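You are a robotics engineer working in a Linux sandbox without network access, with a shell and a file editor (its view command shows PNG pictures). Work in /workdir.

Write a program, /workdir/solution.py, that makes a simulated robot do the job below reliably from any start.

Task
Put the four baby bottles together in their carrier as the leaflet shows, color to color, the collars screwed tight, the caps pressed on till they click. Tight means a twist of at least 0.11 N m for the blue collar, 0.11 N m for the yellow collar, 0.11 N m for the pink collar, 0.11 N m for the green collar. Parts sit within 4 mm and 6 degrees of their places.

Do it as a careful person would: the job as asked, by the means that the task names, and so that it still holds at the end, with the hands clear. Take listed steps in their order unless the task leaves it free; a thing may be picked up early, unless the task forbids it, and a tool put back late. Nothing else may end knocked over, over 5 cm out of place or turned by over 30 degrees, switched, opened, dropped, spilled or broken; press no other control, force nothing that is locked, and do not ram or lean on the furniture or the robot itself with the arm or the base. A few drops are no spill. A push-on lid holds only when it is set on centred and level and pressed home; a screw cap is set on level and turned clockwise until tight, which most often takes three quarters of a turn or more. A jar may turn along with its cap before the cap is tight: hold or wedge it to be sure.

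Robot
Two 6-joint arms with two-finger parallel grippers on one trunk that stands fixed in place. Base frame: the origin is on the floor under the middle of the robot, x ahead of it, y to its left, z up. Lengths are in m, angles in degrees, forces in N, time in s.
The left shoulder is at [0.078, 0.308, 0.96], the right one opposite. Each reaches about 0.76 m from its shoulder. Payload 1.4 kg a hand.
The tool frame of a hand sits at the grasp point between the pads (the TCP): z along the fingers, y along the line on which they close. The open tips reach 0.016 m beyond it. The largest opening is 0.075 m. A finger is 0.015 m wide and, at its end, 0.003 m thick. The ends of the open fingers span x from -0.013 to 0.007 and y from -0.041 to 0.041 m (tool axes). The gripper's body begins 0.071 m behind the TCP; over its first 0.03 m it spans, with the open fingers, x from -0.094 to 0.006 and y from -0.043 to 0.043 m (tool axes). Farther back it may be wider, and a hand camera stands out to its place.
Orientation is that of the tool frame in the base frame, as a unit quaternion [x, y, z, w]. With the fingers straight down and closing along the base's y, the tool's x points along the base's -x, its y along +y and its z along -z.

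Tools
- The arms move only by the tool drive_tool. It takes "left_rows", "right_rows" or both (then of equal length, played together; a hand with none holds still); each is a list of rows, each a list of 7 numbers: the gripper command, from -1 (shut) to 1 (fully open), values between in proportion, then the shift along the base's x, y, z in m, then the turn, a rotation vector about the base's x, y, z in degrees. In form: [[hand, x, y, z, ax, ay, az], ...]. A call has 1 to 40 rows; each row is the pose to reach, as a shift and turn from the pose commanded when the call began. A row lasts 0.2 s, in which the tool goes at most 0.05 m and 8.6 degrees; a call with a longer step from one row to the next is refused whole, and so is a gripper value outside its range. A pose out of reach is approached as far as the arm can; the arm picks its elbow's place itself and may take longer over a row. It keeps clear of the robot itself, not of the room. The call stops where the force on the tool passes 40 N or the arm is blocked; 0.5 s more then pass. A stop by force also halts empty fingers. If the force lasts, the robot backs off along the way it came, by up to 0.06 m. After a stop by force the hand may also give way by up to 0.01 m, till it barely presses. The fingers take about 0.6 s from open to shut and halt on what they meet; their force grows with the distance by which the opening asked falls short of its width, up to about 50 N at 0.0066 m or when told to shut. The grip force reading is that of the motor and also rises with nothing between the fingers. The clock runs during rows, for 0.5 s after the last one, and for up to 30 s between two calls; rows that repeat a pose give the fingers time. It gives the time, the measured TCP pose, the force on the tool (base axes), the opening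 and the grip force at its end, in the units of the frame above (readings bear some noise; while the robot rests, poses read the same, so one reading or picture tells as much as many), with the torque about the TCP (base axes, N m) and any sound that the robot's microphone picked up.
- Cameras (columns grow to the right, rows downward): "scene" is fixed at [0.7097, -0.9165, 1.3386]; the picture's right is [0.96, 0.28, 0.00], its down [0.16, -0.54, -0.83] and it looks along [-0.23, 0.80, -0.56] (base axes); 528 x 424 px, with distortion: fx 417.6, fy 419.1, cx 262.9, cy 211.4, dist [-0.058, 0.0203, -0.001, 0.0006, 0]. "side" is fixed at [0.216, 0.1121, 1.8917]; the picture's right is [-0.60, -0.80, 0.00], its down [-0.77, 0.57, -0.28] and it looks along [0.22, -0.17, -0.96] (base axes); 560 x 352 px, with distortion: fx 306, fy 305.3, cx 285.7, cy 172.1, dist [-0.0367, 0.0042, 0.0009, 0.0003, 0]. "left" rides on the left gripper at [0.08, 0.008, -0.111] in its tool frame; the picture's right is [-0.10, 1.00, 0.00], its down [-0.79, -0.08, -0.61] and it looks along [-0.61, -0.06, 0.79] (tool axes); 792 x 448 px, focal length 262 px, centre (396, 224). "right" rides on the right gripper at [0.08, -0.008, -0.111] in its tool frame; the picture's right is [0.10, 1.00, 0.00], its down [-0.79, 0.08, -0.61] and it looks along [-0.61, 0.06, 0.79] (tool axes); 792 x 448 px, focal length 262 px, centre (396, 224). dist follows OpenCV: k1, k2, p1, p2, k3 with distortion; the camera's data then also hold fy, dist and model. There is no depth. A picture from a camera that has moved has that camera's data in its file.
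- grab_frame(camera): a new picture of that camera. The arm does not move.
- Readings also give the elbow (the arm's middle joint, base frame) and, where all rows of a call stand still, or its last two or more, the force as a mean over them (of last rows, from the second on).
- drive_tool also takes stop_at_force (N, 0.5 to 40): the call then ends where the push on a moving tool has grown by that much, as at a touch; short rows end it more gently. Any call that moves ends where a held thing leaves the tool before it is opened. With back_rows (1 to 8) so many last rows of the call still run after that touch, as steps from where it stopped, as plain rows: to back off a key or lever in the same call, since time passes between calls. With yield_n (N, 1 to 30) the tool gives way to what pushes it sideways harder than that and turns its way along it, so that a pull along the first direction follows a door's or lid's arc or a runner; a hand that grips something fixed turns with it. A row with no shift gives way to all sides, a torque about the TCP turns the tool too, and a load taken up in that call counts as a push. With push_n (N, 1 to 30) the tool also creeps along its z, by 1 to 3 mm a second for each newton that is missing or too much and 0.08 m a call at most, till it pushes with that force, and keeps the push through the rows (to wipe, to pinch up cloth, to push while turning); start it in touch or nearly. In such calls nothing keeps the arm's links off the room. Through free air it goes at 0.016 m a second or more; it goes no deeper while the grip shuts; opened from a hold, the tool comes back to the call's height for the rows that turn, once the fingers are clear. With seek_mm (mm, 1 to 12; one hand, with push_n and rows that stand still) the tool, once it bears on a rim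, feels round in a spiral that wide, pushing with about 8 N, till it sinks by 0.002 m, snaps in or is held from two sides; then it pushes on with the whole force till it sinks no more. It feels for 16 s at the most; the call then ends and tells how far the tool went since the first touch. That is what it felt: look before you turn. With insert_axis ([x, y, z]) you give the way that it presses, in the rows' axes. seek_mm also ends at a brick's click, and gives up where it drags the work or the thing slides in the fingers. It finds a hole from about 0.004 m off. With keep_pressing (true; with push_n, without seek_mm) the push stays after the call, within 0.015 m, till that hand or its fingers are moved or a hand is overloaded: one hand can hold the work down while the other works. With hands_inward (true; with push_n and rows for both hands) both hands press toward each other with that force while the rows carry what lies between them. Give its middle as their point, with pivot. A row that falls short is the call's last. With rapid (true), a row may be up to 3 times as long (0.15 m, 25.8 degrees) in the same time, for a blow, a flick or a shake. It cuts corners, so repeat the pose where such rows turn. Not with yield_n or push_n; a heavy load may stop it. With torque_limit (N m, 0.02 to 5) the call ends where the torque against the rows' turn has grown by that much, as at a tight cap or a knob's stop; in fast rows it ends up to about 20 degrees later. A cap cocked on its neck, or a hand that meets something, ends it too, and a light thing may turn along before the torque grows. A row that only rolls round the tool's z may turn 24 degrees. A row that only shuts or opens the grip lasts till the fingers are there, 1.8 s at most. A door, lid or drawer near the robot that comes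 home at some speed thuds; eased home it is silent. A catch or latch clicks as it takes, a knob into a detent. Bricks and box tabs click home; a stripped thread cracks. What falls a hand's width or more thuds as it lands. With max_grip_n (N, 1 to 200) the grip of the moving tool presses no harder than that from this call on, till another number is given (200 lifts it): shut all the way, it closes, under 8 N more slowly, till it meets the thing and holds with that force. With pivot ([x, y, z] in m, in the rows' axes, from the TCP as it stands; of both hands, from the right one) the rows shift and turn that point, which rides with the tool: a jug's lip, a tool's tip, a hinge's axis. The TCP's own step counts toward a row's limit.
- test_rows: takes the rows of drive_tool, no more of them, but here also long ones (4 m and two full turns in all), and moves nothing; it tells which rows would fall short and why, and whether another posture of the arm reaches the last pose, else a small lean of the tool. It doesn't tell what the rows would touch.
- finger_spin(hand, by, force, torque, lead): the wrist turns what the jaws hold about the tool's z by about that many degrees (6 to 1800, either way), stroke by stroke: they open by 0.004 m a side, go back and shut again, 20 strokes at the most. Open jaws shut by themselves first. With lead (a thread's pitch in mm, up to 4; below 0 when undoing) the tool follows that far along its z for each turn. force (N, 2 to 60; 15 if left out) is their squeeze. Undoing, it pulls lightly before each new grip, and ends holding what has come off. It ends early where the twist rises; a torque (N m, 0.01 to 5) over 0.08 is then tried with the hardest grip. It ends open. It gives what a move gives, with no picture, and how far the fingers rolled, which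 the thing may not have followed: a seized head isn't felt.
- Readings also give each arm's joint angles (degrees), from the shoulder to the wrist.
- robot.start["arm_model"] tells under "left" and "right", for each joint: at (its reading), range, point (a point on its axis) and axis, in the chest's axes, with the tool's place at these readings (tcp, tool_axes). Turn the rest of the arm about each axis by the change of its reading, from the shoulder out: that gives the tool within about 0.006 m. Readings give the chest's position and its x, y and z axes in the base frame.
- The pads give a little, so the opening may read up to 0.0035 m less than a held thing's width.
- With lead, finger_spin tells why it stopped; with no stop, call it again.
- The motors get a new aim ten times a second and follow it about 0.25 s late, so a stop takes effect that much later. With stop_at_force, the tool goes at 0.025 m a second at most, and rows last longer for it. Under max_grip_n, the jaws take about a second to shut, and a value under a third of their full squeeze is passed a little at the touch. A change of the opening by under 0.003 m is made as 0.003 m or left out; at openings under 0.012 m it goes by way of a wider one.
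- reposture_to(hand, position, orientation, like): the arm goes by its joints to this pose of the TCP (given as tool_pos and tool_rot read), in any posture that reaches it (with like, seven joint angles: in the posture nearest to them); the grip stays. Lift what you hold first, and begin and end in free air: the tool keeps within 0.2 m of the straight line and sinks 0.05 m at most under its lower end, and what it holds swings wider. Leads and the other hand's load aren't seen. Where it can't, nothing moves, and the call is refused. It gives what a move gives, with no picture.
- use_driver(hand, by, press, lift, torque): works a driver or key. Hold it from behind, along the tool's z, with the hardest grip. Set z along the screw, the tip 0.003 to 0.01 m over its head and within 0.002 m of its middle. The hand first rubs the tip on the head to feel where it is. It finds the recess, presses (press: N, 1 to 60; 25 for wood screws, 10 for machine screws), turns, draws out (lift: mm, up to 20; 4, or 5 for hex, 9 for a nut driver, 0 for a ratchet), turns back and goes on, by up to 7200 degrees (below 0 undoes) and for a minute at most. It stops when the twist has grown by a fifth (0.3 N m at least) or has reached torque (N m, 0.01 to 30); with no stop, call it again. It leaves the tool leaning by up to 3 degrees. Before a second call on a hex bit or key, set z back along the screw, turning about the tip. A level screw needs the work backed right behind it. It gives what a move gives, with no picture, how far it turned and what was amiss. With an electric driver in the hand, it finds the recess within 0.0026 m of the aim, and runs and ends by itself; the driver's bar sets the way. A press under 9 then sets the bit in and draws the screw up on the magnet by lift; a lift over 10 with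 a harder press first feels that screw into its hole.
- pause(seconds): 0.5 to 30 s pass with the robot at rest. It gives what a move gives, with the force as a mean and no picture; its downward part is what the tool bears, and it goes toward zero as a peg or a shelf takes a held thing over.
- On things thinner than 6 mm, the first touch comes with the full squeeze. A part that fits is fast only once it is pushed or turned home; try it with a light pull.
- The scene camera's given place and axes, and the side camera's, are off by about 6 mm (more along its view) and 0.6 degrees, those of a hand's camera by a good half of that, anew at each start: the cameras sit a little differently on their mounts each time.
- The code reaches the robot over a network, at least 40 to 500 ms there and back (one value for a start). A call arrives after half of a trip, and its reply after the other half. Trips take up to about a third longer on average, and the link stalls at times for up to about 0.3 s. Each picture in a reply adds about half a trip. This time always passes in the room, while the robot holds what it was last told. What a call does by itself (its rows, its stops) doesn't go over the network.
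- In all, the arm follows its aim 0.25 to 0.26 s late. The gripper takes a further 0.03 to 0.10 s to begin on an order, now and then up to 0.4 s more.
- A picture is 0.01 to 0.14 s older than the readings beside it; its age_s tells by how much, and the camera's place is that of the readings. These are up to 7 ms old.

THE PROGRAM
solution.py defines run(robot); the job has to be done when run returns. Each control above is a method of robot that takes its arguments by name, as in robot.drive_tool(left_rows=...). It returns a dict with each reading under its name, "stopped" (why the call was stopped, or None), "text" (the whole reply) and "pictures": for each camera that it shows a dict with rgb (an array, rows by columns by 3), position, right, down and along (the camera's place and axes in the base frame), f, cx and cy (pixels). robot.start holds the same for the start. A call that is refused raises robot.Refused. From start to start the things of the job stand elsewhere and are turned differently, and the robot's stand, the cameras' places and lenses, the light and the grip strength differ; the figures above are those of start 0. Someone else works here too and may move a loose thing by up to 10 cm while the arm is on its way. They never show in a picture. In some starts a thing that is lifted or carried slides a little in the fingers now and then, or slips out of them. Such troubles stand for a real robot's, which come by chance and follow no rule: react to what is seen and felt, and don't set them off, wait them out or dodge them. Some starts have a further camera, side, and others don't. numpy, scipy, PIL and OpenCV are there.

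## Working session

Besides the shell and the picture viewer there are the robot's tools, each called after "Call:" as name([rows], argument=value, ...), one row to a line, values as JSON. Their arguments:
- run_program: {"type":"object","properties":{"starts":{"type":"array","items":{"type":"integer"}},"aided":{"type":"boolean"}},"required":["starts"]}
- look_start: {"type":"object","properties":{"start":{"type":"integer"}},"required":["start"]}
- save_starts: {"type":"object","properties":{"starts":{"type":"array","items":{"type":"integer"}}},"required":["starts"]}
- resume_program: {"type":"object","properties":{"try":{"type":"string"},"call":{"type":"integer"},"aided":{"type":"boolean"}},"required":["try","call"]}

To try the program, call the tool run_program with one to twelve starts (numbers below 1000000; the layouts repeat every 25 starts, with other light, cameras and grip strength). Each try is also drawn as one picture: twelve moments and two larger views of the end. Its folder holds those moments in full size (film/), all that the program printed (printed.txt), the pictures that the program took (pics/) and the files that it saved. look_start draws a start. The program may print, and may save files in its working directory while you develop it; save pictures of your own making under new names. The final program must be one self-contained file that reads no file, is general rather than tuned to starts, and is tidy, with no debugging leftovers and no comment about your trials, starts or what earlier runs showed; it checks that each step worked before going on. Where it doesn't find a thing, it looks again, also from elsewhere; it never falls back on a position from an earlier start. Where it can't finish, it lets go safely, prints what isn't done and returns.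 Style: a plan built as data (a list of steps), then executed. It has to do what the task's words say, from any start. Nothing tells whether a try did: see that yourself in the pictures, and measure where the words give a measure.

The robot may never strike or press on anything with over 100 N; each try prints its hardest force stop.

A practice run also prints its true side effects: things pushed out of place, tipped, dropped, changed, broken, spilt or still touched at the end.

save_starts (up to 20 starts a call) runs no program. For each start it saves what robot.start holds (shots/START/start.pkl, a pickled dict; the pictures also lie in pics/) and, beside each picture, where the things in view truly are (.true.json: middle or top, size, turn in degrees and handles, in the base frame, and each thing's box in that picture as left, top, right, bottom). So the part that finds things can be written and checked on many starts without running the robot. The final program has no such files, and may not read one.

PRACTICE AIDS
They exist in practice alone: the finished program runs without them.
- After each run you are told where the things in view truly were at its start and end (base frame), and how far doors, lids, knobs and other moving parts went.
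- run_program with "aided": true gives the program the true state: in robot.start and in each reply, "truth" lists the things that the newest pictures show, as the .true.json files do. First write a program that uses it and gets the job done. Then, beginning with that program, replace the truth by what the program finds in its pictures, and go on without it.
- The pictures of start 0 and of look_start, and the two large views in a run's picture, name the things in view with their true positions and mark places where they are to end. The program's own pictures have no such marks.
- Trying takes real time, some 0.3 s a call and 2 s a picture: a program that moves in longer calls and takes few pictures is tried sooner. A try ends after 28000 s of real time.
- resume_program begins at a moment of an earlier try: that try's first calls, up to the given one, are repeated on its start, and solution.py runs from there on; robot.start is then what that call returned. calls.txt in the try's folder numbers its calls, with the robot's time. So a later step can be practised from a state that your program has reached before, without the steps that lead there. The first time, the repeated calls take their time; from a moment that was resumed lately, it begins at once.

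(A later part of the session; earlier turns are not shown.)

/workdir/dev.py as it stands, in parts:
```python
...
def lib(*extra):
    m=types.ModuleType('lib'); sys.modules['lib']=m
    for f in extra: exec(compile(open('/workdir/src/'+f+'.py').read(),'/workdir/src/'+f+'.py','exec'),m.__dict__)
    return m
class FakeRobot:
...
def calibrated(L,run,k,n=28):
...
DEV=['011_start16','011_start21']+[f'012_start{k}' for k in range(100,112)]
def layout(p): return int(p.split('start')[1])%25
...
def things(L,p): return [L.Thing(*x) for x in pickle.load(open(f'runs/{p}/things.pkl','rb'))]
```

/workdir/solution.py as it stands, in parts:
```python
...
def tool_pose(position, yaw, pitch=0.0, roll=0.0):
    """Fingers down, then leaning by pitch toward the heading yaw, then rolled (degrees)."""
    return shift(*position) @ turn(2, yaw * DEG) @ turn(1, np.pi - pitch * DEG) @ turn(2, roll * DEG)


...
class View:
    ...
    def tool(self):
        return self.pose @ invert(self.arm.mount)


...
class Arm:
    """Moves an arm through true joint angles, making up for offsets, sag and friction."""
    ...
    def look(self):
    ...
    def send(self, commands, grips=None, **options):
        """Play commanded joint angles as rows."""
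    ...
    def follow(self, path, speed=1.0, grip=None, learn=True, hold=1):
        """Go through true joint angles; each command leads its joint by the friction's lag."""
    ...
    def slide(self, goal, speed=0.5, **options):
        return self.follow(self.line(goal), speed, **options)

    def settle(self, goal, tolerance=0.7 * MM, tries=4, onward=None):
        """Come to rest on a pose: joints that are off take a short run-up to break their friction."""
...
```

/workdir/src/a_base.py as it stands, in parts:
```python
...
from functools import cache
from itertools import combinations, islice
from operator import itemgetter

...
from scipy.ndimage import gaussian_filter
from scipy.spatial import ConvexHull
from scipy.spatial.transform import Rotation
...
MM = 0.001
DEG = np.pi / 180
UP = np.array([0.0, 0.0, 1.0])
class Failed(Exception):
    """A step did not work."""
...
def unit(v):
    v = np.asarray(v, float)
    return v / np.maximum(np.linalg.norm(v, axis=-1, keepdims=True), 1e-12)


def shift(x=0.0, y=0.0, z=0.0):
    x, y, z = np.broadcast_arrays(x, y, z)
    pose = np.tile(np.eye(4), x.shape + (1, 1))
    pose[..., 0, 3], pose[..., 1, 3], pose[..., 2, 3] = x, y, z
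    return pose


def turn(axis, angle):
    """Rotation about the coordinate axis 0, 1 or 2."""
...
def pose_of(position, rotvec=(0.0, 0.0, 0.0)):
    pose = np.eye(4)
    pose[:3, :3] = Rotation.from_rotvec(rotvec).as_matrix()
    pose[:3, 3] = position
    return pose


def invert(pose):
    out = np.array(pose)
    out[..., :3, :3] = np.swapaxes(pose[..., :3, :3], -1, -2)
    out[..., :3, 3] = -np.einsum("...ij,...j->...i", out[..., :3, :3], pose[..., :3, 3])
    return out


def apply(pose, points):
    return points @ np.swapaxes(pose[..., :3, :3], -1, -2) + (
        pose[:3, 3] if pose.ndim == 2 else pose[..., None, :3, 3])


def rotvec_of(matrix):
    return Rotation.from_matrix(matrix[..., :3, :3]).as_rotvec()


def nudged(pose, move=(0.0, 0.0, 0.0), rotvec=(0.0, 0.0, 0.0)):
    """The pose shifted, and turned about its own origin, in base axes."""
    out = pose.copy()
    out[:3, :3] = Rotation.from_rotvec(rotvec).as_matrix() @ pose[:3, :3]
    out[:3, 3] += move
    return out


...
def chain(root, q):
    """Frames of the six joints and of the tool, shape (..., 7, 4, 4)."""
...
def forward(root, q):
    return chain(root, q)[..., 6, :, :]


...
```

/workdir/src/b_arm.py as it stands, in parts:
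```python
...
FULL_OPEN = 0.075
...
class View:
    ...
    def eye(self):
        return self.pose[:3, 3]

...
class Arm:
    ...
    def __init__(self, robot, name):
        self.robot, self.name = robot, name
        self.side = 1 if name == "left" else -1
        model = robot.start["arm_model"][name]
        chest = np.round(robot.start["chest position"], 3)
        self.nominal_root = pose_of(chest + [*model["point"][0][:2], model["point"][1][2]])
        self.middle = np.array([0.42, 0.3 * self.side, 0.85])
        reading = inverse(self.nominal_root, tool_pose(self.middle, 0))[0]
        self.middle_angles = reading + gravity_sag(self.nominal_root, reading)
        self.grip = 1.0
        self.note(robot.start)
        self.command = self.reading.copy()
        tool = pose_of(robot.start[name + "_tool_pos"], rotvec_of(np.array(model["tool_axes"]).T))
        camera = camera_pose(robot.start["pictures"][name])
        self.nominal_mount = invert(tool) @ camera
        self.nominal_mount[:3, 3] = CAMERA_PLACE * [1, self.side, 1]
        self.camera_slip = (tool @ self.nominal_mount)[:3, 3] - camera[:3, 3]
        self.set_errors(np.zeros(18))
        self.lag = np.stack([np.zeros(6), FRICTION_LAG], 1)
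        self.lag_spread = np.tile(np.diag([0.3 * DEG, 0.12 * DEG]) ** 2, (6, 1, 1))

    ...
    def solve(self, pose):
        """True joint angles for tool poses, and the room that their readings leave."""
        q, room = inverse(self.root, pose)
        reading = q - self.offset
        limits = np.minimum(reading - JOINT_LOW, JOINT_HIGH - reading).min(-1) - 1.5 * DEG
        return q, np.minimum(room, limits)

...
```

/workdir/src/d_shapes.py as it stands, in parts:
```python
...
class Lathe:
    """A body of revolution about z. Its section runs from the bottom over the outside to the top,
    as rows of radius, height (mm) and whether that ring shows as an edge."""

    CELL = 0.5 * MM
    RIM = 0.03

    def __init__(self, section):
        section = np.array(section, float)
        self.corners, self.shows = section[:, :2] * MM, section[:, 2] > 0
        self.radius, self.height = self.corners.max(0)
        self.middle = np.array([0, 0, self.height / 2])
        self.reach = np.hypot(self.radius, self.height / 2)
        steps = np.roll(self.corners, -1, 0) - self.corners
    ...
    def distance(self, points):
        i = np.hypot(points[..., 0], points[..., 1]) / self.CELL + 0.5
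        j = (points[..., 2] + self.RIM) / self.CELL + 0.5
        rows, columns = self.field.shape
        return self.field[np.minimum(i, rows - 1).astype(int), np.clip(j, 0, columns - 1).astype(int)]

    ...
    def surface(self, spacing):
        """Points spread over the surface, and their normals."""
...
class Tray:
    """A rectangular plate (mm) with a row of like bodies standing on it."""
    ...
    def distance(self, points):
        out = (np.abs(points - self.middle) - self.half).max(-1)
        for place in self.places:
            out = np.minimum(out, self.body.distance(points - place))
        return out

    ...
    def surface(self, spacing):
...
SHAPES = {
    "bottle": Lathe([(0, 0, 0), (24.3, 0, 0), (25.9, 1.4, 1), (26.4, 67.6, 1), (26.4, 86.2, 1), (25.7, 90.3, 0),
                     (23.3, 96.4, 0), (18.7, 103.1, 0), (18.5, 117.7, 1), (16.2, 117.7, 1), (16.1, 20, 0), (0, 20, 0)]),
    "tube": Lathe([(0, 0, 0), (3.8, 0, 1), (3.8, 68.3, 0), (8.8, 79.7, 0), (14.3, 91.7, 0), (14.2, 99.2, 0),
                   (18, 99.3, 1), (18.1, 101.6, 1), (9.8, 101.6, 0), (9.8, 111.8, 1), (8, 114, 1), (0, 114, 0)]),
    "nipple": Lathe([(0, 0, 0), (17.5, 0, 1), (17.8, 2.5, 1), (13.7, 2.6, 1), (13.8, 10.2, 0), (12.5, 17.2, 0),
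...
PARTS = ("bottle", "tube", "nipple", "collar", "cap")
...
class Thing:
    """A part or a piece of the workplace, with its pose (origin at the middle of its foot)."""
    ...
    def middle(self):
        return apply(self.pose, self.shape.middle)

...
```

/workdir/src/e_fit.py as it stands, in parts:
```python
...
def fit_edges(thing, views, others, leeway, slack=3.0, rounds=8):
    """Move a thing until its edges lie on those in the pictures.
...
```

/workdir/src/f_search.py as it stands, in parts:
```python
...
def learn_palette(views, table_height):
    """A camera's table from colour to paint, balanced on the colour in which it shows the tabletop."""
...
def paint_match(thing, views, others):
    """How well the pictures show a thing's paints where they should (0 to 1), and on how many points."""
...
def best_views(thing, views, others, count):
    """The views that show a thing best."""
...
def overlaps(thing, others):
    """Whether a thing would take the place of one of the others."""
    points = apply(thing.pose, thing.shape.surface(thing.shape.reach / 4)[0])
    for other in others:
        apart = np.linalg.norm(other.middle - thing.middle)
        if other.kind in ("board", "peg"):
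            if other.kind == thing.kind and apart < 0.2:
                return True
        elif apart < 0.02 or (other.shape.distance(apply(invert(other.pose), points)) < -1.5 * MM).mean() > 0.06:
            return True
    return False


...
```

```bash
cd /workdir
python - <<'EOF'
s=open('src/d_shapes.py').read()
s=s.replace('RIM = 0.03','RIM = 0.065').replace('''    "peg":''','''    "leaflet": Tray((420, 300, 2)),
    "peg":''')
s=s.replace('''        out = (np.abs(points - self.middle) - self.half).max(-1)
''','''        beyond = np.abs(points - self.middle) - self.half
        out = np.linalg.norm(np.maximum(beyond, 0), axis=-1) + np.minimum(beyond.max(-1), 0)
''')
open('src/d_shapes.py','w').write(s)
s=open('src/a_base.py').read().replace('import ConvexHull','import ConvexHull, KDTree'); open('src/a_base.py','w').write(s)
s=open('src/b_arm.py').read().replace('''        self.grip = 1.0
''','''        self.grip, self.load, self.hold = 1.0, None, None
'''); open('src/b_arm.py','w').write(s)
s=open('src/f_search.py').read()
s+='''

def leaflet_among(points, table, views):
    """The leaflet: the largest sloping plane of scene points in front of the robot."""
    points = points[(points[:, 0] > 0.45) & (np.abs(points[:, 1]) < 0.45) & (points[:, 2] > table + 0.015)]
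    if len(points) < 40:
        raise Failed("the leaflet is not in sight")
    a, b, c = points[np.random.default_rng(0).integers(len(points), size=(3, 300))]
    normals = unit(np.cross(b - a, c - a))
    near = np.abs(normals @ points.T - (normals * a).sum(1, keepdims=True)) < 3 * MM
    points = points[near[(near.sum(1) * (np.abs(normals[:, 2]) > 0.2)).argmax()]]
    normal = np.linalg.svd(points - points.mean(0), full_matrices=False)[2][2]
    normal *= np.sign(normal[2])
    across = unit(np.cross(UP, normal))
    leaflet = Thing("leaflet", "white", pose_of(points.mean(0), rotvec_of(np.c_[across, np.cross(normal, across), normal])))
    side = np.percentile(apply(invert(leaflet.pose), points)[:, 0], (0.5, 99.5)).mean()
    leaflet.pose = leaflet.pose @ shift(side, (table - leaflet.pose[2, 3]) / leaflet.pose[2, 1] + 0.15, -2 * MM)
    leeway = [3 * MM, 15 * MM, 3 * MM] + [0.3 * DEG] * 3
    leaflet.pose = fit_edges(leaflet, best_views(leaflet, views, [], 10), [], leeway, 7, 12).pose
    return leaflet
'''
s=s.replace('if other.kind in ("board", "peg"):','if other.kind in ("board", "peg", "leaflet"):')
open('src/f_search.py','w').write(s)
EOF
cat > src/g_plan.py <<'EOF'


# ---------------------------------------------------------------- room to move

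def finger_points():
    levels = np.array([16.5, 11, 5, -1, -7, -13, -21, -29, -38, -45, -52, -61])
    backs = np.interp(levels, (-52, -38, -12, 16.5), (-88, -54, -30, -5.5))
    thick = np.interp(levels, (-52, -38, -12, 16.5), (24, 19, 8, 2.5))
    return MM * np.array([(x, y, z) for z, back, t in zip(levels, backs, thick) for y in (0, t)
                          for x in np.linspace(back, 6.3, int((6.3 - back) / (9 if z > -15 else 16)) + 2)])


FINGER_POINTS = finger_points()
# Balls that cover the arm, as x, y, z and radius (mm) in the frames of chain().
BALLS = {
    6: [(x, y, -75, 15) for x in (-81, -62, -44, -25, -7) for y in (-31, -10, 10, 31)]
    + [(-44, 0, z, 32) for z in range(-105, -190, -20)] + [(-75, 0, -102, 26), (86, 0, -121, 22)]
    + [(x, 0, -123, 12) for x in range(-5, 70, 16)],
    4: [(-45, 0, 0, 36), (-72, 0, 0, 36)],
    3: [(0, 0, 0, 42), (-50, 0, 20, 32)],
    2: [(-60, 0, z, 36) for z in range(50, 230, 35)] + [(0, 0, 0, 48)],
    1: [(0, 0, z, 42) for z in range(80, 240, 40)],
}
PLATFORM = np.array([0.155, 0.45, 0.865])
AMPLE = 0.03


def arm_balls(arm, q, opening):
    """Centres and radii of balls that cover an arm; the fingers' points come first."""
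    frames = chain(arm.root, q)
    finger = FINGER_POINTS + [0, opening / 2, 0]
    groups = [(6, np.c_[np.r_[finger, finger * [1, -1, 1]], np.zeros(2 * len(finger))])]
    groups += [(link, np.array(balls) * MM) for link, balls in BALLS.items()]
    return (np.concatenate([apply(frames[..., link, :, :], balls[:, :3]) for link, balls in groups], -2),
            np.concatenate([balls[:, 3] for _, balls in groups]))


class Scene:
    """What stands in the workplace, and how much room it leaves."""

    def __init__(self, arms, table):
        self.arms, self.table, self.things = arms, table, []
        self.clutter = KDTree(np.zeros((1, 3)))

    def standing(self, *besides):
        """The things whose places are known and that no hand holds."""
        besides += tuple(arm.load for arm in self.arms)
        return [thing for thing in self.things if thing.pose is not None and thing not in besides]

    def distances(self, points, things):
        """From points to the nearest of the things, and to the table and the boards."""
        flat = points.reshape(-1, 3)
        apart, ground = np.full(len(flat), 1.0), flat[:, 2] - self.table
        low, high = flat.min(0), flat.max(0)
        for thing in things:
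            extent = apply(thing.pose, thing.shape.surface(thing.shape.reach / 2)[0])
            first, last = extent.min(0) - 0.07, extent.max(0) + 0.07
            if (first < high).all() and (last > low).all():
                near = np.flatnonzero((flat[:, 0] > first[0]) & (flat[:, 0] < last[0]) & (flat[:, 1] > first[1])
                                      & (flat[:, 1] < last[1]) & (flat[:, 2] < last[2]))
                out = ground if thing.kind == "board" else apart
                out[near] = np.minimum(out[near], thing.shape.distance(apply(invert(thing.pose), flat[near])))
        return apart.reshape(points.shape[:-1]), ground.reshape(points.shape[:-1])

    def clearance(self, arm, q, opening, besides=()):
        """How near an arm comes to anything, and how near its fingers come to the ground."""
        points, radii = arm_balls(arm, q, opening)
        apart, ground = self.distances(points, self.standing(*besides))
        fingers = 2 * len(FINGER_POINTS)
        apart[:, fingers:] = np.minimum(apart[:, fingers:], ground[:, fingers:])
        beyond = np.maximum(np.abs(points[:, ::-1][:, 4:]) - PLATFORM, 0)
        room = np.minimum((apart - radii).min(1), (np.linalg.norm(beyond, axis=2) - radii[::-1][4:]).min(1) - 5 * MM)
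        coarse = np.r_[0:fingers:9, fingers:len(radii)]
        points, radii = points[:, coarse], radii[coarse]
        room = np.minimum(room, (self.clutter.query(points, distance_upper_bound=0.1)[0] - radii).min(1) - 0.02)
        for other in self.arms:
            if other is not arm:
                centres, sizes = (part[coarse] for part in arm_balls(other, other.q, other.opening))
                close = np.linalg.norm(points[:, None, -30] - centres, axis=2).min(1) < 0.4
                gaps = np.linalg.norm(points[close, :, None] - centres, axis=3) - radii[:, None] - sizes
                room[close] = np.minimum(room[close], gaps.min((1, 2), initial=1) - 0.008)
        return np.minimum(room, AMPLE), ground[:, :fingers].min(1)

    def load_clearance(self, thing, poses, besides=()):
        """How near a carried thing comes to other things, and to the ground."""
        points = apply(poses, thing.shape.surface(thing.shape.reach / 4)[0])
        apart, ground = self.distances(points, self.standing(thing, *besides))
        return apart.min(1), ground.min(1)

    def travel_room(self, arm, q):
        """The room that an arm and its load have on the way."""
        room = np.minimum(*self.clearance(arm, q, arm.opening))
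        if arm.load:
            room = np.minimum(room, np.minimum(*self.load_clearance(arm.load, forward(arm.root, q) @ arm.hold)))
        return room

    def passable(self, arm, start, end, margins):
        """Whether the straight way through the joints keeps clear; margins hold at its two ends."""
        tips = forward(arm.root, np.array([start, end]))[:, :3, 3]
        length = np.linalg.norm(tips[1] - tips[0]) + 0.1 * np.abs(end - start).max()
        share = np.linspace(0, 1, int(length / 0.014) + 3)
        margin = np.minimum(0.018, np.minimum(margins[0] + 0.12 * length * share, margins[1] + 0.12 * length * (1 - share)))
        return bool((self.travel_room(arm, start + share[:, None] * (end - start)) >= margin).all())

    def route(self, arm, goal):
        """Joint angles by way of which an arm gets to the goal's."""
        start = arm.q
        first, last = self.travel_room(arm, np.array([start, goal])) - 3 * MM
        if self.passable(arm, start, goal, (first, last)):
            return [goal]
        random, count = np.random.default_rng(0), 150
        blend = random.choice([0, 0, 0.15, 0.5, 0.85, 1, 1], (count, 1))
        easy = start + blend * (goal - start)
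        easy[:, 4:] *= random.choice([1, 1, 0.5, 0], (count, 2))
        poses = forward(arm.root, easy)
        poses[:, :2, 3] -= unit(poses[:, :2, 3] - arm.root[:2, 3]) * random.uniform(-0.03, 0.12, (count, 1))
        poses[:, 2, 3] += random.uniform(0.01, 0.2, count)
        vias, room = arm.solve(poses)
        vias = vias[room > 0]
        vias = vias[self.travel_room(arm, vias) > 0.02]

        def length(a, b):
            return np.linalg.norm((a - b) * [1, 1.3, 1, 0.6, 0.5, 0.3], axis=-1)

        lengths = length(start, vias)[:, None] + length(vias[:, None], vias) + length(vias, goal)
        leaves = cache(lambda i: self.passable(arm, start, vias[i], (first, 1)))
        arrives = cache(lambda j: self.passable(arm, vias[j], goal, (1, last)))
        order = np.argsort(lengths + 0.1 * (1 - np.eye(len(vias))), axis=None)
        pairs = ((i, j) for i, j in zip(*np.unravel_index(order, lengths.shape)) if leaves(i) and arrives(j))
        for i, j in islice(pairs, 150):
            if i == j or self.passable(arm, vias[i], vias[j], (1, 1)):
                return [vias[i], goal] if i == j else [vias[i], vias[j], goal]
        raise Failed(f"the {arm.name} arm finds no clear way")


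# ---------------------------------------------------------------- grasps

# Where the fingers take each kind: its width there, the lowest and the highest reach of the tips, a cost (mm).
ZONES = {"bottle": ((52.8, 66, 84, 0), (52.8, 44, 60, 0.1), (52.8, 12, 30, 1.5), (37, 105, 117, 0.6)),
         "tube": ((19.6, 103.3, 113, 0), (36.2, 94, 106, 0.8), (7.6, 45, 62, 2.5)),
         "nipple": ((27.4, 4.5, 17, 0), (10.6, 30, 41, 1.5)),
         "collar": ((48.8, 2.5, 16, 0),),
         "cap": ((46, 16, 40, 0),)}
SPINS = turn(2, np.arange(0, 360, 10) * DEG)
GAPS = (0.008, 0.0045)


@dataclass
class Grasp:
    """The tool's pose in the axes of the part that it holds, the part's width there, and a cost."""
    pose: np.ndarray
    width: float
    cost: float


@cache
def grasps_of(kind):
    """The grasps at which the hand touches a part with its pads alone."""
    shape, grasps = SHAPES[kind], []
    palm = np.array(BALLS[6]) * MM
    for (width, low, high, cost), lean in product(ZONES[kind], np.r_[-172.5:181:7.5]):
        sine = np.sin(lean * DEG)
        tip = (low + 5.9 * abs(sine) if abs(lean) <= 90 else high - 5.9 * abs(sine)) * MM
        pose = shift(8 * MM * sine, 0, tip) @ turn(1, np.pi - lean * DEG) @ shift(-0.4 * MM, 0, -16.5 * MM)
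        pad = np.stack(np.meshgrid(np.arange(-54, 7, 1.5), width / 2, np.arange(-38, 17, 1.5)), -1).reshape(-1, 3)
        pad = pad[pad[:, 0] > np.interp(pad[:, 2], (-38, -12, 16.5), (-54, -30, -5.5))] * MM
        if (shape.distance(apply(pose, pad)).min() > -0.6 * MM
                and (shape.distance(apply(pose, palm[:, :3])) - palm[:, 3]).min() > 5 * MM):
            grasps.append(Grasp(pose, width * MM, cost + 0.5 * (min(abs(lean), 90) / 45) ** 2 + 0.3 * (lean < 0)))
    return grasps


def levelled(pose):
    """A pose of a round part, turned about its axis so that its y lies level."""
    return pose @ turn(2, np.arctan2(-pose[2, 1], -pose[2, 0])) if abs(pose[2, 2]) < 0.9999 else pose


@dataclass
class Stop:
    """A pose at which the fingers shut or open, and the straight lane between it and free air."""
    pose: np.ndarray
    opening: float
    cost: float
    way: np.ndarray = None
    length: float = 0.0

    def out(self, distance):
        return nudged(self.pose, self.way * distance)


def stops_at(scene, arm, thing, pose, grasp, margin, besides=()):
    """The ways to hold a part at a pose with one grasp, cheapest first; their lanes are not yet tried."""
    poses = levelled(pose) @ SPINS @ grasp.pose
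    q, room = arm.solve(poses)
    fit = (room > 1 * DEG) & (np.abs(poses[:, 2, 1]) < 0.55) & (poses[:, 2, 2] < 0.1)
    stops = []
    for k, gap in enumerate(GAPS):
        if not fit.any():
            break
        opening = min(grasp.width + 2 * gap, FULL_OPEN)
        clear, ground = scene.clearance(arm, q[fit], opening, (thing, *besides))
        cost = (3 * (1 - np.clip(clear / 0.014, None, 1)) ** 2 + 2 * (1 - np.minimum(room[fit] / (10 * DEG), 1)) ** 2
                + 6 * poses[fit, 2, 1] ** 2 + 0.15 * (q[fit, 4] ** 2 + 0.4 * q[fit, 5] ** 2) + 0.6 * k)
        stops += [Stop(tool, opening, value) for tool, value, good
                  in zip(poses[fit], cost, (clear > margin) & (ground > 1.2 * MM)) if good]
        fit[fit] = (clear < 0.011) & (clear > margin - 4 * MM) & (ground > -1 * MM)
    return sorted(stops, key=attrgetter("cost"))


def with_lane(scene, arm, thing, pose, stop, margin, least, besides=()):
    """The stop with a lane that is clear for the open hand and for the part, or None."""
    steps = np.arange(0, 0.19, 0.008)
    inward = unit((arm.root[:3, 3] - stop.pose[:3, 3]) * [1, 1, 0])
    ways = [pose[:3, 2]] if besides else [UP, unit(UP + 0.35 * inward), unit(UP - stop.pose[:3, 2])]
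    for way in ways:
        moves = shift(*np.outer(way, steps))
        q, room = arm.solve(moves @ stop.pose)
        clear, ground = scene.clearance(arm, q, stop.opening, (thing, *besides))
        load, below = scene.load_clearance(thing, moves @ pose, besides)
        good = np.logical_and.accumulate((room > 0) & (clear > margin) & (load > min(load[0], 3 * MM) - 1.2 * MM))
        free = np.min([clear, ground, load, below, scene.load_clearance(thing, moves @ pose)[0]], 0)
        points, radii = arm_balls(arm, q, stop.opening)
        free = np.minimum(free, (thing.shape.distance(apply(invert(pose), points)) - radii).min(1))
        ends = np.flatnonzero(good & (steps >= least) & (free > 0.008))
        if len(ends):
            end = ends[np.argmax(np.minimum(free[ends], 0.02) - 0.1 * steps[ends])]
            return Stop(stop.pose, stop.opening, stop.cost, way, steps[end])
    return None
EOF
python - <<'EOF'
s=open('/workdir/src/a_base.py').read().replace('import combinations, islice','import combinations, islice, product').replace('import itemgetter','import attrgetter, itemgetter'); open('/workdir/src/a_base.py','w').write(s)
EOF
cat > t24.py <<'EOF'
from dev import *
L=lib('a_base','b_arm','debug','c_calib','d_shapes','e_fit','f_search','g_plan'); from lib import *
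for k in PARTS:
    t=time.time(); G=grasps_of(k); d={}
    for g in G: d.setdefault((round(g.width*1e3,1),round(g.cost-0.5*(min(abs(np.arctan2(g.pose[0,2],-g.pose[2,2])/DEG),90)/45)**2-.3*(g.pose[0,2]<-1e-6),1)),[]).append(round(np.arctan2(g.pose[0,2],-g.pose[2,2])/DEG))
    print(k,len(G),'%.2fs'%(time.time()-t))
    for a,b in d.items():
        b=np.array(sorted(b)); cut=np.flatnonzero(np.diff(b)>9); print('   ',a,[(int(x[0]),int(x[-1])) for x in np.split(b,cut+1)])
for i in (2,4,13):
    p=DEV[i]; A,V,X=calibrated(L,p,layout(p)); l=leaflet_among(X,.74,V[:28]); K=things(L,p)+[l]; print(apply(l.pose,l.shape.rim[[0,69]]),l.tilt/DEG)
    S=Scene(A,.74); d=S.distances(X,K)[0]; R=X[(d>.012)&(X[:,2]>.755)&(X[:,0]<.95)&(np.abs(X[:,1])<.9)]; print(len(R),R[np.abs(R[:,1])<.62][:20].round(2).tolist())
EOF
OMP_NUM_THREADS=1 python t24.py
```

```text
bottle 140 0.02s
    (52.8, np.float64(-0.0)) [(-120, 150)]
    (52.8, np.float64(0.1)) [(-172, -22), (30, 180)]
    (52.8, np.float64(1.5)) [(-172, -30), (60, 180)]
    (37.0, np.float64(0.6)) [(-67, 105)]
tube 95 0.02s
    (19.6, np.float64(0.0)) [(-60, 90)]
    (36.2, np.float64(0.8)) [(-128, 165)]
    (7.6, np.float64(2.5)) [(-172, -30), (82, 180)]
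nipple 46 0.01s
    (27.4, np.float64(0.0)) [(-60, 98)]
    (10.6, np.float64(1.5)) [(-67, 105)]
collar 48 0.01s
    (48.8, np.float64(-0.0)) [(-172, 180)]
cap 37 0.01s
    (46.0, np.float64(-0.0)) [(-113, 158)]
[[ 0.74  0.13  0.74]
 [ 0.74 -0.29  0.74]] 59.59647556282192
42 [[0.82, -0.23, 0.84], [0.85, -0.21, 0.9], [0.69, 0.03, 0.76], [0.84, 0.59, 0.77], [0.84, 0.59, 0.77], [0.7, 0.06, 0.76], [0.64, 0.17, 0.76], [0.8, 0.6, 0.78]]
[[ 0.62  0.33  0.75]
 [ 0.53 -0.08  0.74]] 60.091233854894455
127 [[0.49, -0.54, 0.76], [0.57, -0.57, 0.77], [0.61, -0.55, 0.76], [0.6, -0.55, 0.76], [0.51, -0.54, 0.76], [0.51, -0.59, 0.77], [0.5, -0.6, 0.77], [0.39, -0.6, 0.77], [0.42, -0.61, 0.77], [0.42, -0.62, 0.77], [0.41, -0.62, 0.77], [0.42, -0.61, 0.77], [0.4, -0.6, 0.77], [0.58, -0.55, 0.77], [0.52, -0.55, 0.77], [0.59, -0.56, 0.77], [0.51, -0.56, 0.77], [0.51, -0.56, 0.77], [0.51, -0.56, 0.77], [0.4, -0.55, 0.77]]
[[ 0.71  0.11  0.75]
 [ 0.67 -0.3   0.75]] 60.648196306033654
66 [[0.71, -0.15, 0.83], [0.76, -0.03, 0.92], [0.64, 0.01, 0.78], [0.7, 0.61, 0.79], [0.62, -0.03, 0.77], [0.76, 0.04, 0.78]]
```

```bash
cd /workdir && cat > build.py <<'EOF'
"""build.py EXP.py [RUN]: solution.py = modules + (embedded survey result of RUN) + experiment"""
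import sys,base64,pickle,zlib
from dev import *
MODS=['a_base','b_arm','debug','c_calib','d_shapes','e_fit','f_search','g_plan']
import os
MODS+=[m[:-3] for m in sorted(os.listdir('src')) if m[0] in 'hij' and m.endswith('.py')]
s=''.join(open(f'src/{m}.py').read() for m in MODS)
if len(sys.argv)>2:
    L=lib(*MODS); D={}
    for p in sys.argv[2:]:
        A,V,X=calibrated(L,p,layout(p)); V=V[:28]; K=things(L,p)+[L.leaflet_among(X,.74,V)]
        D[tuple(A[0].robot.start['left_tool_pos'])]=dict(arms=[(a.offset,a.mount,a.root,L.learn_palette([v for v in V if v.arm is a],.74)) for a in A],things=[(t.kind,t.colour,t.pose,t.worth) for t in K])
    s+='\nimport pickle,zlib,base64\nDATA=pickle.loads(zlib.decompress(base64.b64decode(%r)))\n'%base64.b64encode(zlib.compress(pickle.dumps(list(D.values()))))
open('solution.py','w').write(s+open(sys.argv[1]).read())
EOF
cat > exp_common.py <<'EOF'

import pickle,time
np.set_printoptions(precision=2,suppress=True,linewidth=170)
PICS=[];REPLIES=[]
class Spy:
    def __init__(s,r): s.r=r; s.start=r.start; s.Refused=r.Refused; s.n=0; s.truth=[]
    def __getattr__(s,name):
        def f(**k):
            o=getattr(s.r,name)(**k); s.n+=1
            if o.get('truth'): s.truth=o['truth']
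            if name!='grab_frame':
                REPLIES.append((s.n,name,k,{a:b for a,b in o.items() if a not in('pictures','truth')}))
                extra=[l for l in o['text'].split('\n') if not l.startswith(('left_','right_','time_s','chest'))]
                if any(extra) : print('   #',s.n,'t%.0f'%o['time_s'],' | '.join(extra)[:400])
            return o
        return f
def shot(a,note='',things=()):
    v=a.look(); PICS.append(dict(hand=a.name,rgb=cv2.imencode('.png',v.rgb)[1].ravel(),angles=v.angles,opening=v.opening,pose=v.pose,note=note,things=[(t.kind,t.colour,t.pose.copy()) for t in things])); return v
def true_of(r,th):
    c=[t for t in r.truth if th.kind in t['name'].split()[-1]]
    if not c: return ''
    t=min(c,key=lambda t:np.linalg.norm(th.middle-t['centre'])); return f"true {np.array(t['centre'])*1e3} tilt {t['tilt']} yaw {t['yaw']} me-true {(th.middle-t['centre'])*1e3} mytilt {th.tilt/DEG:.1f}"
def setup(robot,k=0):
    r=Spy(robot); A=[Arm(r,n) for n in('left','right')]; S=Scene(A,.74)
    for a,o in zip(A,DATA[k]['arms']): a.offset,a.mount,a.root,a.palette=o
    S.things=[Thing(*x) for x in DATA[k]['things']]
    return r,A,S
def save(A,S):
    pickle.dump((PICS,REPLIES),open('log.pkl','wb'))
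    pickle.dump(([(a.command,a.lag,a.lag_spread,a.grip,a.hold) for a in A],[(t.kind,t.colour,t.pose,t.worth) for t in S.things]),open('state.pkl','wb'))
def travel(S,a,pose,opening=None): a.follow(S.route(a,a.solve(pose)[0]),grip=None if opening is None else opening/FULL_OPEN*2-1)
def park(S,a): travel(S,a,tool_pose((0.25,0.42*a.side,0.98),15*a.side))
def fingers(a,opening=None,force=None):
    if force: a.send([a.command]*2,-1,max_grip_n=force)
    else: a.send([a.command],opening/FULL_OPEN*2-1)
    print('   fingers %.1f force %.1f'%(a.opening*1e3,a.reply[a.name+'_grasp_force']),'F',a.force)
def refit(S,r,th,views,leeway,label=''):
    f=fit_edges(th,views,S.standing(th),leeway,4,9); d=f.pose[:3,3]-th.pose[:3,3]; th.pose=f.pose
    print(f'  fit {label} {th} s{f.support:.2f} n{f.edges} p{paint_match(th,views,S.standing(th))[0]:.2f} d{d*1e3} sd{np.sqrt(np.diag(f.spread))[:3]*1e3}',true_of(r,th)); PICS[-1]['things'].append((th.kind,th.colour,th.pose.copy())); return f
def in_hand(S,r,a,v,label):
    th=a.load; th.pose=v.tool@a.hold; R=np.kron(np.eye(2),v.tool[:3,:3]); h=a.hold
    refit(S,r,th,[v],R@np.diag(np.array([3*MM,1*MM,3*MM,2*DEG,6*DEG,2*DEG])**2)@R.T,label); a.hold=invert(v.tool)@th.pose
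    print('    hold change',(apply(a.hold,th.shape.middle)-apply(h,th.shape.middle))*1e3,'axis',(a.hold[:3,2]-h[:3,2])/DEG)
def plan(S,a,th,goal,into,keep=lambda g:True):
    t=time.time(); opts=[]
    for g in filter(keep,grasps_of(th.kind)):
        if a.solve(goal@SPINS@g.pose)[1].max()<DEG: continue
        p=stops_at(S,a,th,th.pose,g,3*MM); q=p and stops_at(S,a,th,goal,g,3*MM,into)
        if q: opts.append((g.cost+p[0].cost+q[0].cost,g,p,q))
    for c,g,p,q in sorted(opts,key=itemgetter(0)):
        p=next(filter(None,(with_lane(S,a,th,th.pose,s,3*MM,.05) for s in p[:5])),None); q=p and next(filter(None,(with_lane(S,a,th,goal,s,3*MM,.03,into) for s in q[:5])),None)
        if q: print(f'plan {th} {time.time()-t:.1f}s cost {c:.2f} w{g.width*1e3:.0f} lean {np.arctan2(g.pose[0,2],-g.pose[2,2])/DEG:.0f} lanes {p.length} {q.length} q',a.solve(p.pose)[0]/DEG,a.solve(q.pose)[0]/DEG); return g,p,q
def pick(S,r,a,th,g,p,force):
    travel(S,a,p.out(p.length),p.opening); before=th.pose; v=shot(a,'pick hover')
    refit(S,r,th,[v],[3*MM,3*MM,.7*MM]+[1.5*DEG]*3,'hover'); d=th.middle-apply(before,th.shape.middle); p.pose=nudged(p.pose,d*[1,1,0])
    a.slide(p.out(.012),.5); a.slide(p.pose,.15); print('   miss',(a.pose[:3,3]-p.pose[:3,3])*1e3); fingers(a,force=force)
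    a.load=th; a.hold=invert(a.pose)@th.pose; a.hold[1,3]-=apply(a.hold,th.shape.middle)[1]; shot(a,'gripped',[th])
    a.slide(p.out(p.length),.4); print('   opening',a.opening*1e3); in_hand(S,r,a,shot(a,'lifted'),'lifted')
def tool_for(a,goal,near):
    P=goal@turn(2,np.arange(360)*DEG)@invert(a.hold); return P[np.linalg.norm(rotvec_of(P@invert(near)),axis=1).argmin()]
EOF
cat > exp1.py <<'EOF'
def run(robot):
    r,A,S=setup(robot); Lf,Rt=A
    try:
        for a in A: a.follow([a.solve(tool_pose((0.25,0.42*a.side,0.98),15*a.side))[0]])
        get=lambda k,c=None,near=None:min([t for t in S.things if t.kind==k and c in(None,t.colour)],key=lambda t:0 if near is None else np.linalg.norm(t.middle[:2]-near))
        car,bot=get('carrier'),get('bottle','blue'); stack=[car]
        for a,th,h,entry,force in((Lf,bot,0,.03,15),(Lf,get('tube',near=(.385,.093)),.0184,.008,12),(Rt,get('nipple',near=(.31,-.32)),.120,.0125,6),(Rt,get('collar','blue'),.1085,.014,15)):
            goal=lambda:car.pose@shift(*car.shape.places[0]) if th is bot else bot.pose@shift(0,0,h)
            g,p,q=plan(S,a,th,goal(),tuple(stack),lambda g:th.kind!='collar' or abs(g.pose[0,2])<.01); pick(S,r,a,th,g,p,force)
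            T=tool_for(a,goal(),q.pose); travel(S,a,nudged(T,UP*q.length)); base=car if th is bot else bot
            lee=[2*MM,2*MM,.5*MM,.2*DEG,.2*DEG,1*DEG]; v=shot(a,'place hover'); in_hand(S,r,a,v,'hover'); refit(S,r,base,[v],lee,'base')
            T=tool_for(a,goal(),q.pose); a.slide(nudged(T,UP*(entry+.005)),.3); v=shot(a,'entry'); in_hand(S,r,a,v,'entry'); refit(S,r,base,[v],lee,'base')
            T=tool_for(a,goal(),q.pose); print('   settle',a.settle(nudged(T,UP*(entry+.003)),onward=T)*1e3,'F',a.force)
            a.slide(nudged(T,UP*-.002),.1); print('   down',(a.pose[:3,3]-T[:3,3])*1e3,'F',a.force); in_hand(S,r,a,shot(a,'down'),'down'); print('CALL',r.n)
            if th.kind=='collar': break
            fingers(a,q.opening); a.load=None; a.slide(nudged(T,UP*max(q.length,.06)),.3); th.pose=goal(); v=shot(a,'after'); refit(S,r,th,[v],[2*MM,2*MM,2*MM]+[2*DEG]*3,'after'); stack.append(th)
            if th.kind=='tube': park(S,a)
    finally: save(A,S)
EOF
cat exp_common.py exp1.py > tmp/e.py; OMP_NUM_THREADS=1 python build.py tmp/e.py 012_start111 && cat > fake.py <<'EOF'
"""dry run of solution.py on an ideal robot (no pictures change)"""
from dev import *
import importlib.util
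sp=importlib.util.spec_from_file_location('s','solution.py'); m=importlib.util.module_from_spec(sp); sys.modules['s']=m; sp.loader.exec_module(m)
r=FakeRobot(11); r.Refused=Exception; r,A,S=m.setup(r)
for a in A: a.reading=a.command=a.solve(m.tool_pose((0.25,0.42*a.side,0.98),15*a.side))[0]-a.offset
car=S.things[0]; stack=[car]
for a,k,h in((A[0],'bottle',0),(A[0],'tube',.0184),(A[1],'nipple',.12),(A[1],'collar',.1085),(A[1],'cap',.118)):
    goal=car.pose@m.shift(*car.shape.places[0])@m.shift(0,0,h)
    for th in [t for t in S.things if t.kind==k]:
        o=m.plan(S,a,th,goal,tuple(stack))
        if o: t=time.time(); n=len(S.route(a,a.solve(o[1].out(o[1].length))[0])); print('   route',n,time.time()-t,th.middle)
        else: print('NONE',th,th.middle)
    th=[t for t in S.things if t.kind==k][0]; th.pose=goal; stack.append(th)
EOF
OMP_NUM_THREADS=1 python fake.py
```

```text
plan blue bottle 0.7s cost 0.00 w53 lean 0 lanes 0.064 0.064 q [ -3.03  17.33 118.26  44.49   0.57  -3.06] [-49.6   50.25  64.81  64.74   0.39   0.28]
   route 1 0.004847288131713867 [0.35 0.28 0.81]
plan yellow bottle 0.5s cost 0.13 w53 lean 23 lanes 0.064 0.064 q [-10.3   52.53  60.89  44.28   0.63   0.23] [-49.54  28.58 101.83  26.9    0.49   0.15]
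   route 1 0.006456613540649414 [0.61 0.21 0.81]
plan pink bottle 0.6s cost 0.00 w53 lean 0 lanes 0.064 0.064 q [ 0.52 41.84 80.03 58.36 -0.47 -4.66] [-49.6   50.25  64.81  64.74   0.39   0.28]
   route 1 0.0054302215576171875 [0.48 0.3  0.81]
plan green bottle 0.6s cost 0.00 w53 lean 0 lanes 0.064 0.064 q [-21.19  26.41 105.07  48.79   0.35  -0.4 ] [-49.6   50.25  64.81  64.74   0.39   0.28]
   route 1 0.005782604217529297 [0.38 0.19 0.81]
plan teal tube 0.2s cost 2.07 w20 lean -30 lanes 0.056 0.032 q [-38.91  12.67 162.76 -42.53  -5.66   7.2 ] [-33.13  46.21  69.77  73.43  29.03 -70.76]
   route 2 0.06860733032226562 [0.38 0.09 0.75]
NONE teal tube [0.52 0.1  0.76]
NONE teal tube [0.52 0.21 0.76]
NONE teal tube [0.62 0.11 0.76]
plan beige nipple 0.2s cost 0.13 w27 lean 23 lanes 0.056 0.048 q [10.29 60.33 64.1  33.07 -0.24 -1.09] [ 43.41  19.85 101.86  36.13   0.99   3.02]
   route 1 0.006792545318603516 [ 0.6  -0.2   0.76]
plan beige nipple 0.3s cost 0.00 w27 lean 0 lanes 0.056 0.048 q [-4.34 57.47 67.3  55.33  0.12  2.58] [42.91 42.14 67.41 70.76 -0.24  2.68]
   route 1 0.005776643753051758 [ 0.5  -0.33  0.77]
plan beige nipple 0.3s cost 0.00 w27 lean 0 lanes 0.056 0.048 q [-6.57 43.43 93.94 42.73  0.49  1.62] [42.91 42.14 67.41 70.76 -0.24  2.68]
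   route 1 0.006189584732055664 [ 0.44 -0.34  0.77]
plan beige nipple 0.3s cost 0.00 w27 lean 0 lanes 0.056 0.048 q [ -5.57  22.78 130.11  27.83  -0.56   0.01] [42.91 42.14 67.41 70.76 -0.24  2.68]
   route 1 0.0055615901947021484 [ 0.31 -0.32  0.77]
plan blue collar 0.2s cost 0.00 w49 lean 0 lanes 0.056 0.064 q [-13.85  61.38  60.13  58.46  -0.05  -8.1 ] [42.92 42.57 69.76 67.97 -0.24  2.69]
   route 1 0.005760669708251953 [ 0.51 -0.41  0.76]
plan yellow collar 0.1s cost 0.00 w49 lean 0 lanes 0.056 0.064 q [-23.03  31.81 115.35  33.06  -0.38  -1.07] [42.92 42.57 69.76 67.97 -0.24  2.69]
   route 1 0.004494190216064453 [ 0.34 -0.42  0.76]
plan pink collar 0.1s cost 0.06 w49 lean 15 lanes 0.056 0.064 q [-12.24  64.03  54.1   46.31   0.66   2.  ] [43.23 27.24 93.4  44.68  0.54  2.95]
   route 1 0.006636619567871094 [ 0.59 -0.41  0.76]
plan green collar 0.2s cost 0.00 w49 lean 0 lanes 0.056 0.064 q [-17.08  44.54  92.43  43.1    0.54  -5.08] [42.92 42.57 69.76 67.97 -0.24  2.69]
   route 1 0.0051631927490234375 [ 0.43 -0.41  0.76]
plan blue cap 0.2s cost 0.00 w46 lean 0 lanes 0.056 0.048 q [-28.    49.74  79.38  50.75   0.36  -7.55] [42.91 41.94 65.59 72.78 -0.24  2.67]
   route 1 0.0063016414642333984 [ 0.43 -0.5   0.77]
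plan yellow cap 0.1s cost 0.16 w46 lean 23 lanes 0.056 0.048 q [-20.89  66.05  48.38  42.36   0.72   0.41] [ 43.4   19.26 100.41  38.17   0.99   3.02]
   route 1 0.005315303802490234 [ 0.6  -0.5   0.78]
plan pink cap 0.1s cost 0.00 w46 lean 0 lanes 0.056 0.048 q [-39.98  40.62  96.    43.44   0.33   5.97] [42.91 41.94 65.59 72.78 -0.24  2.67]
   route 1 0.006457805633544922 [ 0.35 -0.53  0.77]
plan green cap 0.1s cost 0.01 w46 lean 7 lanes 0.056 0.048 q [-24.14  58.73  61.32  52.26   0.03  -0.19] [43.05 33.48 78.44 60.89  0.13  2.82]
   route 1 0.005251169204711914 [ 0.51 -0.49  0.77]
```

```bash
cd /workdir && ls && wc -l src/*.py *.py
```

```text
body.py
body2.py
build.py
dev.py
exp1.py
exp_common.py
fake.py
fitk.py
fitk2.py
kin.py
kin0.py
lag.py
lag2.py
montage.py
pics
probe_survey.py
runs
sfm.py
shots
showlog.py
solution.py
src
start0
t1.py
t10.py
t11.py
t12.py
t13.py
t14.py
t15.py
t16.py
t17.py
t18.py
t19.py
t2.py
t20.py
t21.py
t22.py
t23.py
t24.py
t3.py
t4.py
t5.py
t6.py
t7.py
t8.py
t9.py
t_cal.py
t_design.py
t_match.py
tmp
truth.py
   159 src/a_base.py
   254 src/b_arm.py
   145 src/c_calib.py
   205 src/d_shapes.py
    11 src/debug.py
   125 src/e_fit.py
   292 src/f_search.py
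   228 src/g_plan.py
     8 src/tmp_mask.py
     3 body.py
    24 body2.py
    14 build.py
    67 dev.py
    18 exp1.py
    60 exp_common.py
    14 fake.py
    36 fitk.py
    43 fitk2.py
    33 kin.py
    19 kin0.py
    20 lag.py
    17 lag2.py
    15 montage.py
    21 probe_survey.py
    71 sfm.py
     8 showlog.py
  1500 solution.py
    22 t1.py
    27 t10.py
    13 t11.py
    49 t12.py
    20 t13.py
     8 t14.py
    28 t15.py
    22 t16.py
    13 t17.py
    31 t18.py
     9 t19.py
    25 t2.py
    13 t20.py
    29 t21.py
    24 t22.py
     9 t23.py
    11 t24.py
    13 t3.py
     6 t4.py
    14 t5.py
    37 t6.py
    10 t7.py
    29 t8.py
    11 t9.py
    11 t_cal.py
    44 t_design.py
    26 t_match.py
    12 truth.py
  3976 total
```

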